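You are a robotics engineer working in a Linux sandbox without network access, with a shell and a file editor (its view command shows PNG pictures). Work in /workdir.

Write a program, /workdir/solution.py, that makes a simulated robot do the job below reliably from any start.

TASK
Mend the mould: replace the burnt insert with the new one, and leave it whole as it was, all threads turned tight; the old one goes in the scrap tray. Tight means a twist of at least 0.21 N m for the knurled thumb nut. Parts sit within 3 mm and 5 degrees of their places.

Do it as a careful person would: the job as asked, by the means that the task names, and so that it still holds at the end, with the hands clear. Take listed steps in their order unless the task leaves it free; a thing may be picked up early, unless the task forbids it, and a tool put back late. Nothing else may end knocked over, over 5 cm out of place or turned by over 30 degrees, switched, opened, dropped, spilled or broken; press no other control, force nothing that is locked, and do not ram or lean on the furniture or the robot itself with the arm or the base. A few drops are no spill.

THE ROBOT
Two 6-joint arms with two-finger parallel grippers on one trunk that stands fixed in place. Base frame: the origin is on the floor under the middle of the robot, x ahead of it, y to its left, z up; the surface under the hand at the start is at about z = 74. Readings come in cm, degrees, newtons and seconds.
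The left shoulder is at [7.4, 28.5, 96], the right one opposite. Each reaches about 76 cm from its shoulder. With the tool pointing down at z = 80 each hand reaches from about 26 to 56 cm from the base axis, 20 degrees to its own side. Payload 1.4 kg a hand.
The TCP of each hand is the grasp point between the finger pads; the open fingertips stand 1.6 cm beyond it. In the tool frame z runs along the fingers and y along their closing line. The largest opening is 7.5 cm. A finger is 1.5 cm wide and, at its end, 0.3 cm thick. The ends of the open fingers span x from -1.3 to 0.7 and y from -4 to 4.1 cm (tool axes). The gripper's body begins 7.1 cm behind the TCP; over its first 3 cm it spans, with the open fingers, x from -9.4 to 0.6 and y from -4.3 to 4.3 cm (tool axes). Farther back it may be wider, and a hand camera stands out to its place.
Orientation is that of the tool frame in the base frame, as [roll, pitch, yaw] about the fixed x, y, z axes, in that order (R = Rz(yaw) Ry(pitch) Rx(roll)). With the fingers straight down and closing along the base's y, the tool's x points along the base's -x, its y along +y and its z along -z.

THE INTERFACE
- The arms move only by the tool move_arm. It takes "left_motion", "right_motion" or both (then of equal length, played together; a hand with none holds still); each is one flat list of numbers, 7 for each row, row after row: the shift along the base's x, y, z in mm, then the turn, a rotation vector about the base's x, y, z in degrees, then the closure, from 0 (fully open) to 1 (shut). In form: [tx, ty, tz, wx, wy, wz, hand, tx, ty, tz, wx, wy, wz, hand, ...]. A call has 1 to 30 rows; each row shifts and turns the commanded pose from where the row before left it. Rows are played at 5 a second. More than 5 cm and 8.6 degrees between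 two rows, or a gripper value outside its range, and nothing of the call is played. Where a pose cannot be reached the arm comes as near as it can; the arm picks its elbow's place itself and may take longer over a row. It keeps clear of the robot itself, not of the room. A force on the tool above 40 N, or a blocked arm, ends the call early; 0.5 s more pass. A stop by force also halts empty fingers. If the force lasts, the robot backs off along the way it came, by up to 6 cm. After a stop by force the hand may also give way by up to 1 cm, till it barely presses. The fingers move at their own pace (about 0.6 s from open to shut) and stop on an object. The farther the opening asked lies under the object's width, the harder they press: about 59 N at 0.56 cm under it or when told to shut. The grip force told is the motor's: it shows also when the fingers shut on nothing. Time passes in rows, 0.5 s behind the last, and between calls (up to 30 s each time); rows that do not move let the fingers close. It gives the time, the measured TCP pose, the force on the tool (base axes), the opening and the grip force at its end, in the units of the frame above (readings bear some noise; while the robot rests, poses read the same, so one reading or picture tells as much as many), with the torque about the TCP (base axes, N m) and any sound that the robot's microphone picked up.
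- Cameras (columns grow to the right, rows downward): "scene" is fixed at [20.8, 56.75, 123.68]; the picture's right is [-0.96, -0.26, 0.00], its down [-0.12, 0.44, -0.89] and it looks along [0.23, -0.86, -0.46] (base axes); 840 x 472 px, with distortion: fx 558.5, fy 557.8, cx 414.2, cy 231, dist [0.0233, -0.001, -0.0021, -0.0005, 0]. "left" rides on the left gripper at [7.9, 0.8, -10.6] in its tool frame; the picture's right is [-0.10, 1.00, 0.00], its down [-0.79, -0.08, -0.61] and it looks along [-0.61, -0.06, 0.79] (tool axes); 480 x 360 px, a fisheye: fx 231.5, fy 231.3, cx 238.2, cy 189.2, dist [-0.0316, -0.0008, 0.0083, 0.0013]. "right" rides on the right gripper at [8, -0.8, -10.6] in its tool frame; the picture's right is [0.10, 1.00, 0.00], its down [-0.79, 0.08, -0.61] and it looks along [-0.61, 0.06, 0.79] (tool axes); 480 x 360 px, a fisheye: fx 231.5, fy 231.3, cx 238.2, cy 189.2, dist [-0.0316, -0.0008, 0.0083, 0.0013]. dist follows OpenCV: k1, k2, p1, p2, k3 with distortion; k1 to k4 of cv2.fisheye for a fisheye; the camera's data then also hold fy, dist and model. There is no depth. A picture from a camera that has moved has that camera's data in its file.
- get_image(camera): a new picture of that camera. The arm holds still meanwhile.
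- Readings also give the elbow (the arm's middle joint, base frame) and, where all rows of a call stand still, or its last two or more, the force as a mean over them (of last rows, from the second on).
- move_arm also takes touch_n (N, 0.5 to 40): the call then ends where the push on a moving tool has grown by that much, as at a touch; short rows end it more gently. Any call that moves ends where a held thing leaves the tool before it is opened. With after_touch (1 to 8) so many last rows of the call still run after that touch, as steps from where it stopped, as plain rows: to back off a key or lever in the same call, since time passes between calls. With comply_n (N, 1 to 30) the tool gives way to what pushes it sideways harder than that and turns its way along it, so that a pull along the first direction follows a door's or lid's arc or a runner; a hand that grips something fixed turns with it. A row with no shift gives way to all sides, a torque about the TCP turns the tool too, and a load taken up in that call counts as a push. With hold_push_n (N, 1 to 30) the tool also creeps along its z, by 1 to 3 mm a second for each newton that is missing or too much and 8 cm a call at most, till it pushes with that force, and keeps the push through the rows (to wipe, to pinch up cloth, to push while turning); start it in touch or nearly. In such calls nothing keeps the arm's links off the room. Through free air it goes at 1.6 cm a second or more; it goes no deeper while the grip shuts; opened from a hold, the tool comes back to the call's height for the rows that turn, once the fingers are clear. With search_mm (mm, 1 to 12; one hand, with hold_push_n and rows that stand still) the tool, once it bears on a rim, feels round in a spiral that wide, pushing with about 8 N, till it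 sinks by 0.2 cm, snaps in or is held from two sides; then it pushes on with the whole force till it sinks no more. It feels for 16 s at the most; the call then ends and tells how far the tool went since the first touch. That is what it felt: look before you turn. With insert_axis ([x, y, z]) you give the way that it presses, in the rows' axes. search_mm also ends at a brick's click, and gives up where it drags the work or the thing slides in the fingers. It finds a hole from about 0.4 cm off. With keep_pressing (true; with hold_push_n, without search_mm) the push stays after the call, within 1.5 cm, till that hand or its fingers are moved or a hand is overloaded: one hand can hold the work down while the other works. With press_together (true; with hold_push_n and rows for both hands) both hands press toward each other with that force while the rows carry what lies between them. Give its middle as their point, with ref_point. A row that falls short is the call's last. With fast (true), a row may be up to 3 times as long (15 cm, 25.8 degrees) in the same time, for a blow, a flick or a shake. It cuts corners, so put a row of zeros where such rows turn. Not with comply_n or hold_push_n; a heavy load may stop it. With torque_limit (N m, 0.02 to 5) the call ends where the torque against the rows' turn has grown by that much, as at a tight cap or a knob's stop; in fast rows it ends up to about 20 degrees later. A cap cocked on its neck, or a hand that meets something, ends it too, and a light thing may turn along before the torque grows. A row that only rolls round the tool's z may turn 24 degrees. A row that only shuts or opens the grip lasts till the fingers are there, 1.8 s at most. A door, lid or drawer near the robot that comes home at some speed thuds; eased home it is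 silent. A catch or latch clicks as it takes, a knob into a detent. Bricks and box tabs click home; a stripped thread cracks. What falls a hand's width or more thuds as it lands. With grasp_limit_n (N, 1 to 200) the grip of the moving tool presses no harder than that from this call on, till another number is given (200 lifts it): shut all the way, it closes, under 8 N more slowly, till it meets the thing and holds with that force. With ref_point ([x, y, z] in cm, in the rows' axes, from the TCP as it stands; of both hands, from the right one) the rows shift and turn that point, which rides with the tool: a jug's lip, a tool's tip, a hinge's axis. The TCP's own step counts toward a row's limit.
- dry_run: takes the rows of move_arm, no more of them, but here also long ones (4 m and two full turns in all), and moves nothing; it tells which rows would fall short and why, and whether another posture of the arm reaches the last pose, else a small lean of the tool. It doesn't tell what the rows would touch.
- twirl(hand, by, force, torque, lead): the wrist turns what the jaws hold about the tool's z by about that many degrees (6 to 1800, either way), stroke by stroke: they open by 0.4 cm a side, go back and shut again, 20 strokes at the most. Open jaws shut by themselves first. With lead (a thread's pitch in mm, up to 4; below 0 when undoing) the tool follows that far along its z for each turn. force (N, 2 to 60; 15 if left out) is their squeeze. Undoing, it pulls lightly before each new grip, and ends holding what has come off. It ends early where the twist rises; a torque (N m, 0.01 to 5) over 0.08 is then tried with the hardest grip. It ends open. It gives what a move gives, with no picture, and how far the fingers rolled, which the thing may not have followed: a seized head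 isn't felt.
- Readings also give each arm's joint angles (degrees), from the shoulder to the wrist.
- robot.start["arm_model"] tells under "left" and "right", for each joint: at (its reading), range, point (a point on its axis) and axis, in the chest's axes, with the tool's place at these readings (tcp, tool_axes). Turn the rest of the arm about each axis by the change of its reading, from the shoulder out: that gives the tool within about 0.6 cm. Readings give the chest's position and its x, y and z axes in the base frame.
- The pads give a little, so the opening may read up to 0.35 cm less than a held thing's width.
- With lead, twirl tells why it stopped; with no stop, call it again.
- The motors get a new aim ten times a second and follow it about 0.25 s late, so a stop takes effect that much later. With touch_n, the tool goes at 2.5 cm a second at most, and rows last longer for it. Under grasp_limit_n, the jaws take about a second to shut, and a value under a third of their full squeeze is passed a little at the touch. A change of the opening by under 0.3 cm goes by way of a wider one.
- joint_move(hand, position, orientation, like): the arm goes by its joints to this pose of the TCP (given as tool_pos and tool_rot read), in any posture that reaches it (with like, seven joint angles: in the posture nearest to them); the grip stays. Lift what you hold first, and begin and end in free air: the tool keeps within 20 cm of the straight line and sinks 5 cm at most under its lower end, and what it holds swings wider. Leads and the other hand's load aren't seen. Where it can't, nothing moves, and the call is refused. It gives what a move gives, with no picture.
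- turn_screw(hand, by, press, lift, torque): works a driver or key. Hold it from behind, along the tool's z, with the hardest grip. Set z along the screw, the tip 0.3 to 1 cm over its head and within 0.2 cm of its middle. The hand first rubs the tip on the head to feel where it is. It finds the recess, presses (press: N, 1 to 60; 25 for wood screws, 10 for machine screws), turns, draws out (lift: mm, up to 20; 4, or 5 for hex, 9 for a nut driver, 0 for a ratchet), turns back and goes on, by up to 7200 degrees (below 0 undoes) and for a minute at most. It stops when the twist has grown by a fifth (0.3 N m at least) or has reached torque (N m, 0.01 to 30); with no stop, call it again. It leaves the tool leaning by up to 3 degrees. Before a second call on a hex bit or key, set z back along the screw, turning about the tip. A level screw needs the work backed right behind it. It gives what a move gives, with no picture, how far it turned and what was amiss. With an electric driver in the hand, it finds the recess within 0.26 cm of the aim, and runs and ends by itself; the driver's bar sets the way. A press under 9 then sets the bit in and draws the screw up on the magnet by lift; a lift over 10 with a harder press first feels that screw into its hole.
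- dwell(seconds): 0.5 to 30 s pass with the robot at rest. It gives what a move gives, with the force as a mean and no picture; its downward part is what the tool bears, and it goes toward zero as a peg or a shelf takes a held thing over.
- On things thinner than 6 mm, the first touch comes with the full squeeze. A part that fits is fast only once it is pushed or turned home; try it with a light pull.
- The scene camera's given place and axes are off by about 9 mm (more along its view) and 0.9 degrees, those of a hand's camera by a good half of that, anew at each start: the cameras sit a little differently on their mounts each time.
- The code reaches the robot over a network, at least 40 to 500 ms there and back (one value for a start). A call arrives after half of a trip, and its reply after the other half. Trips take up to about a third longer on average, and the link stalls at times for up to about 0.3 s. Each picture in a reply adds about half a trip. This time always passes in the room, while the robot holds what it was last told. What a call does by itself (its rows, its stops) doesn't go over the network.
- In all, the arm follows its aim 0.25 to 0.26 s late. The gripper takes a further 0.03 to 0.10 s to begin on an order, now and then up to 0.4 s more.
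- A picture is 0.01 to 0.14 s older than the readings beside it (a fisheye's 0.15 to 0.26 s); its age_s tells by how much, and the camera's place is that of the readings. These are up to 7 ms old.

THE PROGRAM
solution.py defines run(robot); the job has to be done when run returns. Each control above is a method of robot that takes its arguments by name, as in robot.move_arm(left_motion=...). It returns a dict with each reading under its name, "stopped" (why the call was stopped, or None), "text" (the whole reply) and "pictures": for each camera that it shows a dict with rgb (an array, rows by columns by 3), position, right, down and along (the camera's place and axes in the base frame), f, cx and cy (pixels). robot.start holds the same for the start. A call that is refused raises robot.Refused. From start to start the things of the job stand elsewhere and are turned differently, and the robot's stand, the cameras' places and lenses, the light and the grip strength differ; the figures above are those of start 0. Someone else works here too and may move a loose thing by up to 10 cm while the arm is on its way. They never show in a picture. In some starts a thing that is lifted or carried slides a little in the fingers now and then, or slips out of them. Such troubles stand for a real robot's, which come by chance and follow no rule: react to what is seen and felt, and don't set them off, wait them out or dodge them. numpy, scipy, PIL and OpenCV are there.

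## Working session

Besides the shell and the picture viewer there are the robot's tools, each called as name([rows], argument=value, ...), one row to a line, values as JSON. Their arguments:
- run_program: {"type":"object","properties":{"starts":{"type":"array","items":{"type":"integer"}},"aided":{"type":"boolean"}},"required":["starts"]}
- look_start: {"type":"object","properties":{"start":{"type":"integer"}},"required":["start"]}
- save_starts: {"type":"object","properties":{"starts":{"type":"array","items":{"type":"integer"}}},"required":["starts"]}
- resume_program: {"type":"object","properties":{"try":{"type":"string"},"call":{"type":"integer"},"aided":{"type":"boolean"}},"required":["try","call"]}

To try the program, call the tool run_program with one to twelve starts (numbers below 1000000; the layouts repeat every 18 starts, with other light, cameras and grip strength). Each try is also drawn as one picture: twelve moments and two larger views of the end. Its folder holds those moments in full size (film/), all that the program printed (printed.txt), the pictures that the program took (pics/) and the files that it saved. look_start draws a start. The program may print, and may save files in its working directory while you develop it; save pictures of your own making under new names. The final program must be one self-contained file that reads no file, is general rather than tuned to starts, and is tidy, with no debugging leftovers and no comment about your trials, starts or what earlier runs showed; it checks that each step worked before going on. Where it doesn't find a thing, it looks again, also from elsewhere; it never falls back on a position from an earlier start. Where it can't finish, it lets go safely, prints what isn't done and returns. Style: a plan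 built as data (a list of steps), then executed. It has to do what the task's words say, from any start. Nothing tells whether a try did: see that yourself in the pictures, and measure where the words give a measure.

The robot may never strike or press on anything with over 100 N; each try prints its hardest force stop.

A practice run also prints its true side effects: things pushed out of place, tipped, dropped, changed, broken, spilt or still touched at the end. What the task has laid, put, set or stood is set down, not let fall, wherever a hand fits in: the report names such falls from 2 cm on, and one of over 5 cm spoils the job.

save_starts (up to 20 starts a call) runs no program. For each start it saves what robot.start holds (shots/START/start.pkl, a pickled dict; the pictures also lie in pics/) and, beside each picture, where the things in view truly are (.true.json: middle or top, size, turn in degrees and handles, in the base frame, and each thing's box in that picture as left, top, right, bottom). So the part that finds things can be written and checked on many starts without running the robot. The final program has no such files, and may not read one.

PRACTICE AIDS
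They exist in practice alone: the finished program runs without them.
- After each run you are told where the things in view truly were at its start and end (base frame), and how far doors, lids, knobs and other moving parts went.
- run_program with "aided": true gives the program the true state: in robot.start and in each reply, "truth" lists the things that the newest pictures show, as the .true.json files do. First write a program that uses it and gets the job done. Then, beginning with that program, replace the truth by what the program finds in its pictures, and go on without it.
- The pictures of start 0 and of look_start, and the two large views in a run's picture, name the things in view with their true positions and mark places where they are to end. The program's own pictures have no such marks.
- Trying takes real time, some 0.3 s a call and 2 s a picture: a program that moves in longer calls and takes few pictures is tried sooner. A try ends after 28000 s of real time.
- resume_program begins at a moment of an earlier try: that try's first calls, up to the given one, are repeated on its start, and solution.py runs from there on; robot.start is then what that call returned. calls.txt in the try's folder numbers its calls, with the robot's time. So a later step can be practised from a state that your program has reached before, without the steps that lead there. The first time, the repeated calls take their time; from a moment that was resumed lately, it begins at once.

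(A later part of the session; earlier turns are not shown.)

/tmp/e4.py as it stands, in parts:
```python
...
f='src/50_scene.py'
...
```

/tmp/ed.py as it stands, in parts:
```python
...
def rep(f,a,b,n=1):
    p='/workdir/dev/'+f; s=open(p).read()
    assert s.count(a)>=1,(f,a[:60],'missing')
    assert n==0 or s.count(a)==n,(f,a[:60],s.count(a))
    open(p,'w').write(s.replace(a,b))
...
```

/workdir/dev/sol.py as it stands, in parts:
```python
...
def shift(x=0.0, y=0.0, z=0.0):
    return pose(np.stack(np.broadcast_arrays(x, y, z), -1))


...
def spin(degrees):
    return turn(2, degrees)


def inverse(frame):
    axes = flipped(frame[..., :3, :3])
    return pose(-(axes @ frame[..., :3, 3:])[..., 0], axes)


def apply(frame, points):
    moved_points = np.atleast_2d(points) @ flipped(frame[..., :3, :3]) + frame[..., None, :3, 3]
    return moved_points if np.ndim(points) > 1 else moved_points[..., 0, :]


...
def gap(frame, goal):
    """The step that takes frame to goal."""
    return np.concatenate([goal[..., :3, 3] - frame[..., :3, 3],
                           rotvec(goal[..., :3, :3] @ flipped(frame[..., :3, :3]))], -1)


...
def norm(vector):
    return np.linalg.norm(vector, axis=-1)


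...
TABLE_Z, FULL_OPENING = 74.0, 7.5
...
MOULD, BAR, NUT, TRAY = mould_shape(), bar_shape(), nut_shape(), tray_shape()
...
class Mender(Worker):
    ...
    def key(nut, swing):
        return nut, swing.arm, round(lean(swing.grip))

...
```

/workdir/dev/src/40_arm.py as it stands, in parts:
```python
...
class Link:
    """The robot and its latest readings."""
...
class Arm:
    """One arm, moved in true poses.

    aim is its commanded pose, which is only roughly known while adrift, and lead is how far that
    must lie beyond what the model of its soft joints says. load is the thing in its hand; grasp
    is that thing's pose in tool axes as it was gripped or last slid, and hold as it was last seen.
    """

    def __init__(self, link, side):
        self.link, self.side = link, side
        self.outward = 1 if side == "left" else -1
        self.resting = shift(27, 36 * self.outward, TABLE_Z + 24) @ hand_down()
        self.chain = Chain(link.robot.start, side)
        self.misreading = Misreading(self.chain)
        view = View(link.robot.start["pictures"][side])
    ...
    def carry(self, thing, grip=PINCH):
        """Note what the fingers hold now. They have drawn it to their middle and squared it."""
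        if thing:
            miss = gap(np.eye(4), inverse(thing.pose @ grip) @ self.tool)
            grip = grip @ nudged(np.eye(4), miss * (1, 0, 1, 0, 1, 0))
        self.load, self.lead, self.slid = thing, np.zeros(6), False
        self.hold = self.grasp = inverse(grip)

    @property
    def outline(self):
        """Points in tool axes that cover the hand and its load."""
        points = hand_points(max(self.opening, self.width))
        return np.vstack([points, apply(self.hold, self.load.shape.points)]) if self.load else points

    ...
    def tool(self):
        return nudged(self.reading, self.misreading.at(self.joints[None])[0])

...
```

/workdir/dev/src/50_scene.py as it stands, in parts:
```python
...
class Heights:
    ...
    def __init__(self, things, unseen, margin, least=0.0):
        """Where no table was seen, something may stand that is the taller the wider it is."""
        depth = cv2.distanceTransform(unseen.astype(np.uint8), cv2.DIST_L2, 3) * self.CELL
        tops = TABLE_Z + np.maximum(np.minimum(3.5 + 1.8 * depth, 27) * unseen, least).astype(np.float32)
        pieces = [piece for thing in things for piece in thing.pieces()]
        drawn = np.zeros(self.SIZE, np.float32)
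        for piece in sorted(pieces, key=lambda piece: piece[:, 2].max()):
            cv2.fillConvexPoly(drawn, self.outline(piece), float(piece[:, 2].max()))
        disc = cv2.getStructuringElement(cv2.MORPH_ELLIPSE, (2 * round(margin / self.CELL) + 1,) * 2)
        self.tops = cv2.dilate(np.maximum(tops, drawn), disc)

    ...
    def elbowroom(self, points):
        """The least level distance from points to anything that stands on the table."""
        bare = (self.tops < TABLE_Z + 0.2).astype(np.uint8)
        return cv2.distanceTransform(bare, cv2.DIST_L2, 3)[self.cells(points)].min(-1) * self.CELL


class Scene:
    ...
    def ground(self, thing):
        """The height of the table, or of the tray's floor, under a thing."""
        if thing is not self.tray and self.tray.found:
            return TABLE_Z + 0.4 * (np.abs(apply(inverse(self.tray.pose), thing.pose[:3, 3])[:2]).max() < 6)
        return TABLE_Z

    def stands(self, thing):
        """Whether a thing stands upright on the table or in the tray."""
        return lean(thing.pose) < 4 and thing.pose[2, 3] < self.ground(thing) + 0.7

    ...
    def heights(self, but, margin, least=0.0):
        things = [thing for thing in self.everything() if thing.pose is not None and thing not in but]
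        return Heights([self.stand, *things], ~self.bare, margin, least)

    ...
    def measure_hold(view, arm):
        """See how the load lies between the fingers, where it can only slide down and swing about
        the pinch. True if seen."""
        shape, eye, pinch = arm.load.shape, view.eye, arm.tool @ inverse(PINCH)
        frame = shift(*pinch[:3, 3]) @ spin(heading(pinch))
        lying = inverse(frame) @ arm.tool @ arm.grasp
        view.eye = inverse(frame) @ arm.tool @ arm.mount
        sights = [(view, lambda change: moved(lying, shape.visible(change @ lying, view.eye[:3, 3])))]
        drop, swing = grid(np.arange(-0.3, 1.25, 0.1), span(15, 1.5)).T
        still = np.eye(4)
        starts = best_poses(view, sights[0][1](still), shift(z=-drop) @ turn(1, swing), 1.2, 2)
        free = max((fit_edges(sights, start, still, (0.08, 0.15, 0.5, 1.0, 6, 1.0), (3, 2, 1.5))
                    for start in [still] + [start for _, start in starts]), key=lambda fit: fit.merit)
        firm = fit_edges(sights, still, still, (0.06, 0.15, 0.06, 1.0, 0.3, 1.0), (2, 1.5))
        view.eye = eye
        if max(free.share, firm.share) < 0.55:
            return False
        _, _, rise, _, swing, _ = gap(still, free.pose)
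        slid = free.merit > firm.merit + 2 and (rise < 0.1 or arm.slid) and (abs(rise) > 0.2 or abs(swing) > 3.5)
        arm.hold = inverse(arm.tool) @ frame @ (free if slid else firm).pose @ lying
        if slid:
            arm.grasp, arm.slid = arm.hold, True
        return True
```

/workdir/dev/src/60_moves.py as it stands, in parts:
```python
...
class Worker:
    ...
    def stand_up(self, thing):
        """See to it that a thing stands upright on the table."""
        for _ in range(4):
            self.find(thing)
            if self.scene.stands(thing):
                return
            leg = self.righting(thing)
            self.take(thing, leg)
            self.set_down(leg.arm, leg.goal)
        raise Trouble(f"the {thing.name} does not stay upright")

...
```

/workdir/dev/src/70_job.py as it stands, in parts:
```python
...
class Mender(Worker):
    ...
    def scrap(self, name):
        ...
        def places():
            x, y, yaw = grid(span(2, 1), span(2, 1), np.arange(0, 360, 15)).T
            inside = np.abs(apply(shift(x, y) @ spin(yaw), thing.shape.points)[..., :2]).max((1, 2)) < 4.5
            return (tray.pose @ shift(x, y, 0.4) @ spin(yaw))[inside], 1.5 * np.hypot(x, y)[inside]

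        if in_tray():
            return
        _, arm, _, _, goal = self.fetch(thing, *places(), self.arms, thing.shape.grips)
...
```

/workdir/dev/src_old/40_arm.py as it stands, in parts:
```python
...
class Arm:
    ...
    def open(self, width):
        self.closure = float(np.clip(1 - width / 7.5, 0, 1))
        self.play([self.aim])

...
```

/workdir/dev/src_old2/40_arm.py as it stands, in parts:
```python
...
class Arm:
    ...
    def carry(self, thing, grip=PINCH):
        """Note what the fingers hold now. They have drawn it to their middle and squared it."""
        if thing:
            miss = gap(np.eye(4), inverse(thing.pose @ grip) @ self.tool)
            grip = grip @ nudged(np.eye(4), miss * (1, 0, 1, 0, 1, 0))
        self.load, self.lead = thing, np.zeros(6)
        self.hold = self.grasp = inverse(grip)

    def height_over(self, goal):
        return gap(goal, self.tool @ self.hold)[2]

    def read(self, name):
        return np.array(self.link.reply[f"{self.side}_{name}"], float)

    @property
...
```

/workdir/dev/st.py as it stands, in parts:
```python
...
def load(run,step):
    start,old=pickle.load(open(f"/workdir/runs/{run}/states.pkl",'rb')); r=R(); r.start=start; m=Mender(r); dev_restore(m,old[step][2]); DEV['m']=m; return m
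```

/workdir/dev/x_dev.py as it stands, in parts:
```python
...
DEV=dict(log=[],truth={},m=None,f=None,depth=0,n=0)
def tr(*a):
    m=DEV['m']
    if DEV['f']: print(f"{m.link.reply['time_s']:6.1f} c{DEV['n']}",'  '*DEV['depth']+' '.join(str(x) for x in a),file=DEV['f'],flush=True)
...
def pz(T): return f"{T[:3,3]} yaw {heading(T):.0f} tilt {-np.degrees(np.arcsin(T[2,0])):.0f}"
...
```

```bash
cd /workdir/dev; cat x_drop.py; cat ed.py; cat build.py; cat slips.py | head -40
```

```text
# ---- experiment: drop things in many places and photograph the outcome
def drop_at(m,arm,frame,tag):
    thing=arm.load
    m.travel(arm,frame@inverse(arm.hold)); arm.settle(frame@inverse(arm.hold))
    arm.carry(None); arm.play([thing.shape.width+1.5]); arm.play([arm.aim]*4)
    place=frame[:3,3]; thing.pose=None; thing.fitted=False
    arm.play(arm.aims(shift(z=3.2)@arm.tool),1.0); m.look(arm); n=[DEV['n']]
    for dz,dyaw in((15,0),(12.5,50),(12.5,-50)):
        try:
            g=shift(place[0]-1,place[1],TABLE_Z+dz); g=g@hand_down(arm.chain.bearing(g)+dyaw,12)
            if arm.slack(g[None])[0]<3: continue
            m.travel(arm,g); m.look(arm); n.append(DEV['n'])
        except Trouble: pass
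    tr('DROP',thing.name,tag,place,n,[(t['name'],t['centre'],t['yaw'],t['tilt']) for t in DEV['truth'] if 'centre' in t and norm(np.array(t['centre'][:2])-place[:2])<14 and t['name']==({'right nut':'knurled thumb nut','left nut':'knurled thumb nut','new insert':'insert'}).get(thing.name,thing.name) and not(t['name']=='insert' and t['tilt']==0 and abs(t['centre'][2]-78)<.1)])
    DEV.setdefault('drops',[]).append((thing.name,tag,place,n))
    pickle.dump(DEV['drops'],open('drops.pkl','wb'))
def exp_steps(m):
    rng=np.random.default_rng(int(abs(m.link.robot.start['right_tool_pos'][0]*1000))); sc=m.scene
    def nutdrop(arm):
        nut=arm.load; M=sc.mould.pose; k=rng.integers(6); home=M@nut.home; yaw=spin(heading(nut.pose)-heading(M)); e=np.sign(nut.home[1,3])
        off=[(.1,0,1.6),(.3,.25,2.8),(-11,e*4,-.5),(-11,e*4,-2.6),(-6,0,2.6),(-1.8,e*1,2.6)][k]
        drop_at(m,arm,home@shift(*off)@yaw,k)
    m.park=nutdrop
    for name in('right nut','left nut'):
        try: m.unscrew(name)
        except Trouble: pass
    del m.park
    for thing in(sc.bar,sc.burnt,sc.spare):
        try:
            k=rng.integers(6)
            if thing is sc.bar: goal=sc.mould.pose@thing.home@shift([.1,-1.0,-3.2,-5.5,-7,-8.5][k],rng.normal()*.3,[2.4,3.6,3.6,3.6,3.6,3.6][k])@spin(rng.normal()*2*(k>0))
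            elif thing is sc.burnt: goal=sc.mould.pose@thing.home@shift([-.25,-.6,-1.5,-2.8,-4.2,-5.5][k],rng.normal()*.4,[2.6,3.8,3.8,3.8,3.8,3.8][k])@spin(rng.normal()*4)
            else: goal=shift(*thing.pose[:2,3],TABLE_Z+5)@spin(heading(thing.pose))@turn(k%2,[0,0,40,40,-25,-40][k])
            leg,_=m.route(thing,thing.pose); thing.pose=leg.source; m.take(leg.arm,thing,leg.grip)
            if thing is sc.bar and abs(wrap(heading(goal)-heading(thing.pose)))>90: goal=goal@spin(180)
            drop_at(m,leg.arm,goal,k)
        except Trouble as t:
            try: m.recover()
            except Trouble: pass
PLAN[1:-1]=[Step('drop things',exp_steps,())]
import sys
def rep(f,a,b,n=1):
    p='/workdir/dev/'+f; s=open(p).read()
    assert s.count(a)>=1,(f,a[:60],'missing')
    assert n==0 or s.count(a)==n,(f,a[:60],s.count(a))
    open(p,'w').write(s.replace(a,b))
def between(f,a,b,new):
    p='/workdir/dev/'+f; s=open(p).read()
    i=s.index(a); j=s.index(b,i+1) if b else len(s)
    open(p,'w').write(s[:i]+new+s[j:])
import glob,sys,os
D=os.path.dirname(os.path.abspath(__file__))
def source(): return '\n\n'.join(open(f).read().strip('\n')+'\n' for f in sorted(glob.glob(D+'/src/*.py')))
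if __name__=='__main__':
    s=source(); open(D+'/sol.py','w').write(s)
    for f in sys.argv[1:]: s+='\n\n'+open(f).read()
    open(D+'/../solution.py','w').write(s)
import pickle,sys,glob,numpy as np
for d in sorted(glob.glob('/workdir/runs/0[1-9]*')):
    try: start,log=pickle.load(open(d+'/log.pkl','rb'))
    except Exception: continue
    for i,(c,k,r) in enumerate(log):
        if r.get('stopped') and 'left the tool' in r['stopped']:
            side='left' if 'left_motion' in k else 'right'
            j=i-1
            while log[j][2].get(side+'_grip_force',99)>10: j-=1
            j+=1
            while side+'_grip_force' not in log[j][2]: j+=1
            g=log[j][2]
            print(d[-12:],i+1,'t since grasp %.1f'%(r['time_s']-g['time_s']),'from',g[side+'_tool_pos'],'at',r[side+'_tool_pos'],'w',g[side+'_width'],r[side+'_width'],r['stopped'][:20],[l for l in r['text'].split('\n') if 'sound' in l or 'thud' in l])
```

```bash
cd /workdir/dev; cat > /tmp/e.py <<'EOF'
from ed import *
rep('src/50_scene.py',"self.outline(piece), float(piece[:, 2].max()))","self.outline(piece), max(piece[:, 2].max(), TABLE_Z + 0.3))")
rep('src/60_moves.py',"""            if self.scene.stands(thing):
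                return
            leg""","""            if self.scene.stands(thing) and self.scene.ground(thing) == TABLE_Z:
                return
            leg""")
rep('src/70_job.py',"""            inside = np.abs(apply(shift(x, y) @ spin(yaw), thing.shape.points)[..., :2]).max((1, 2)) < 4.5
            return (tray.pose @ shift(x, y, 0.4) @ spin(yaw))[inside], 1.5 * np.hypot(x, y)[inside]
""","""            inside = np.abs(apply(shift(x, y) @ spin(yaw), thing.shape.points)[..., :2]).max((1, 2)) < 4.5
            frames = (tray.pose @ shift(x, y, 0.4) @ spin(yaw))[inside]
            room = self.scene.heights([thing, tray], 0).elbowroom(apply(frames, thing.shape.filling))
            return frames, 1.5 * np.hypot(x, y)[inside] + 20 * np.maximum(0.8 - room, 0)
""")
rep('src/40_arm.py',"""        self.load, self.lead, self.slid = thing, np.zeros(6), False
        self.hold = self.grasp = inverse(grip)
""","""        self.load, self.lead = thing, np.zeros(6)
        self.hold = self.grasp = self.first_grasp = inverse(grip)

    @property
    def slid(self):
        middle = shift(*self.load.shape.middle)
        change = gap(self.first_grasp @ middle, self.grasp @ middle)
        return norm(change[:3]) > 0.2 or norm(change[3:]) > 3.5
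""")
rep('src/40_arm.py',"""load is the thing in its hand; grasp
    is that thing's pose in tool axes as it was gripped or last slid, and hold as it was last seen.""","""load is the thing in its hand;
    first_grasp is its pose in tool axes as it was gripped, grasp as it has slid since, and hold as
    it was last seen.""")
rep('src/50_scene.py',"arm.grasp, arm.slid = arm.hold, True","arm.grasp = arm.hold")
EOF
PYTHONPATH=.:$PYTHONPATH python3 /tmp/e.py; grep -n "slid" src/*.py | head -20; python3 slips.py | cut -c1-220 | head -30
```

```text
src/40_arm.py:139:    first_grasp is its pose in tool axes as it was gripped, grasp as it has slid since, and hold as
src/40_arm.py:164:    def slid(self):
src/50_scene.py:226:        slides, ranked = np.c_[grid(*[span(far, far / 5) for far in np.broadcast_to(reach, 2)]), np.zeros(121)], []
src/50_scene.py:229:            poses = shift(*apply(spin(heading(frame)), slides).T) @ frame
src/50_scene.py:349:        """See how the load lies between the fingers, where it can only slide down and swing about
src/50_scene.py:366:        slid = free.merit > firm.merit + 2 and (rise < 0.1 or arm.slid) and (abs(rise) > 0.2 or abs(swing) > 3.5)
src/50_scene.py:367:        arm.hold = inverse(arm.tool) @ frame @ (free if slid else firm).pose @ lying
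src/50_scene.py:368:        if slid:
src/60_moves.py:373:            if thing.shape is NUT and arm.slid:
src/60_moves.py:374:                raise Trouble(f"the {thing.name} has slid in the fingers")
src/70_job.py:85:        if view.sure and view.hold_seen and not swing.arm.slid:
/012_start16 242 t since grasp 2.9 from [27.78, -13.77, 77.69] at [28.16, -13.54, 80.6] w 1.19 0.38 stopped in row 12 (r []
013_start109 234 t since grasp 3.4 from [29.78, -18.36, 78.08] at [30.27, -18.11, 81.0] w 1.2 0.39 stopped in row 13 (r []
013_start114 211 t since grasp 37.6 from [52.72, -25.31, 78.34] at [46.51, -1.48, 81.74] w 3.19 2.33 stopped in row 4 (ri []
013_start116 232 t since grasp 10.5 from [36.55, -29.4, 77.95] at [39.88, -33.92, 83.84] w 3.16 2.39 stopped in row 26 (r []
013_start116 269 t since grasp 7.8 from [26.31, -11.04, 77.89] at [45.62, -11.61, 86.67] w 1.19 0.36 stopped in row 14 (r []
013_start117 246 t since grasp 3.3 from [31.93, -13.25, 77.88] at [32.57, -13.01, 80.88] w 1.19 0.34 stopped in row 13 (r []
014_start134 185 t since grasp 3.0 from [47.65, -11.8, 82.22] at [48.16, -11.57, 86.67] w 1.2 0.36 stopped in row 11 (r []
021_start256 186 t since grasp 7.8 from [43.3, -6.83, 80.06] at [47.99, 18.96, 84.05] w 3.17 2.34 stopped in row 17 (l []
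021_start256 207 t since grasp 2.9 from [45.98, 11.88, 78.22] at [46.2, 11.72, 81.71] w 3.16 2.37 stopped in row 12 (l []
```

```bash
cd /workdir/dev; cat > x_slip.py <<'EOF'
# ---- experiment: let loads go at random rows, to practise the recovery
SL=dict(rng=None,done={},left=None,load=None)
_real=Link.call
def _slipping(self,control,**k):
    m=DEV['m']
    if control!='move_arm' or m is None or k.get('fast'): return _real(self,control,**k)
    if SL['rng'] is None: SL['rng']=np.random.default_rng(int(abs(self.reply['time_s']*1000+self.reply['right_tool_pos'][0]*1e5)))
    rng=SL['rng']; key=next(a for a in k if a.endswith('_motion')); arm=m.arms[key[0]=='l']; cfg=json.load(open('/workdir/dev/cfg.json'))
    if arm.load is None: SL['load']=None; return _real(self,control,**k)
    names=[f.name for f in traceback.extract_stack()]
    back='fit' in names or 'screw_on' in names; tag=(arm.load.name,back)
    if SL['load'] is not arm.load:
        SL['load']=arm.load; p=cfg.get('p_nut',.15) if arm.load.shape is NUT else cfg.get('p',.8)
        go=SL['done'].get(tag,0)<cfg.get('max',1) and rng.random()<p
        SL['left']=int(rng.integers(*(cfg.get('rows_back',[14,60]) if back else cfg.get('rows_off',[5,28])))) if go else None
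    rows=np.reshape(k[key],(-1,7))
    if SL['left'] is None or 'lower' in names or 'wiggle' in names: return _real(self,control,**k)
    if SL['left']>=len(rows): SL['left']-=len(rows); return _real(self,control,**k)
    n=SL['left']; SL['left']=None; SL['done'][tag]=SL['done'].get(tag,0)+1; c=rows[-1,6]
    if n: _real(self,control,**{key:rows[:n].ravel().tolist()})
    tr('INJECT',arm.load.name,pz(arm.tool@arm.hold))
    o=_real(self,control,**{key:[0]*6+[max(c-1.4/7.5,0)]+([0]*6+[max(c-1.4/7.5,0)])*3+[0]*6+[c]})
    return dict(o,stopped='let go for practice')
Link.call=_slipping
EOF
echo '{}' > cfg.json; python3 build.py x_dev.py; timeout 550 python3 mock.py "[0,3]" | tail -8; python3 build.py x_dev.py x_slip.py; cat mock.py | head -30
```

```text
The left nut is turned with 0.50 N m.
The right nut is turned with 0.50 N m.
0 True:145 True:288 True:312 True:340 True:407 True:442 True:616 True:797 True:801 273 16s
The left nut is turned with 0.50 N m.
The right nut is turned with 0.50 N m.
3 True:146 True:311 True:339 True:398 True:436 True:475 True:658 True:840 True:844 308 19s
"""Offline smoke test: ideal perception, crude contact. python3 mock.py "[0,3]" """
import build,pickle,sys,time,json,glob; exec(build.source())
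np.set_printoptions(precision=2,suppress=True,linewidth=200)
class V: sure=hold_seen=True
class R:
    class Refused(Exception): pass
    def __init__(s,st):
        s.start=st; s.r={k:v for k,v in st.items() if k!='pictures'}; s.cmd={}; s.t=0; s.n=0; s.thing=None; s.turn={}
    def move_arm(s,fast=False,**k):
        (key,rows),=k.items(); side=key[:-7]; arm=s.m.arms[side=='left']; rows=np.array(rows).reshape(-1,7); c=s.cmd.get(side,arm.reading)
        assert len(rows)<=30 and norm(rows[:,:3]).max()<=(150 if fast else 50) and norm(rows[:,3:6]).max()<=(25.8 if fast else 8.6)
        for x in rows: c=nudged(c,np.r_[x[:3]/10,x[3:6]])
        s.cmd[side]=c; q,ok=arm.chain.solve(c[None]); s.t+=.2*len(rows)+.8; s.n+=1
        T=c; o=(1-rows[-1,6])*7.5; th=s.thing; tw=.03
        if not ok[0]: print('   unreachable aim',c[:3,3],q)
        if th and o<s.w and th.shape is NUT and th.fitted|(arm.load is None):
            s.turn[th]=s.turn.get(th,0)+rows[:,5].sum()
            if s.turn[th]<0: tw=min(-s.turn[th]*.015,.5); s.turn[th]=max(s.turn[th],-33)
        if arm.load:
            g,rise=arm.chain.yielding(q,apply(arm.hold,arm.load.shape.middle)); T=arm.chain.forward(q-g*arm.load.shape.weight)[0][0]
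            P=T@arm.hold; H=s.m.scene.mould.pose@arm.load.home; at=norm(P[:2,3]-H[:2,3])<1.5
            floor=H[2,3]+(.76 if arm.load.shape is NUT else 0) if at else 74+.4*(norm(P[:2,3]-s.m.scene.tray.pose[:2,3])<5)
            if P[2,3]<floor and not arm.load.fitted: T=arm.chain.forward(q-g*(arm.load.shape.weight-(floor-P[2,3])/rise))[0][0]
            if arm.load.shape is NUT and arm.load.fitted and s.turn.get(th,0)<2180: T=arm.reading
        s.r[side+'_tool_pos']=T[:3,3]; s.r[side+'_tool_rot']=Rotation.from_matrix(T[:3,:3]).as_euler('xyz',degrees=True)
        j=np.array(s.r[side+'_joint angles']); j[arm.chain.used]=q[0]; s.r[side+'_joint angles']=j
        s.r['time_s']=s.t; s.r[side+'_width']=max(o,s.w-.05) if th else o; s.r[side+'_wrist_torque']=[0,0,tw]
        return dict(s.r,stopped=None,text='')
def look(self,arm,**k):
    if arm.load: arm.load.pose=arm.tool@arm.hold
```

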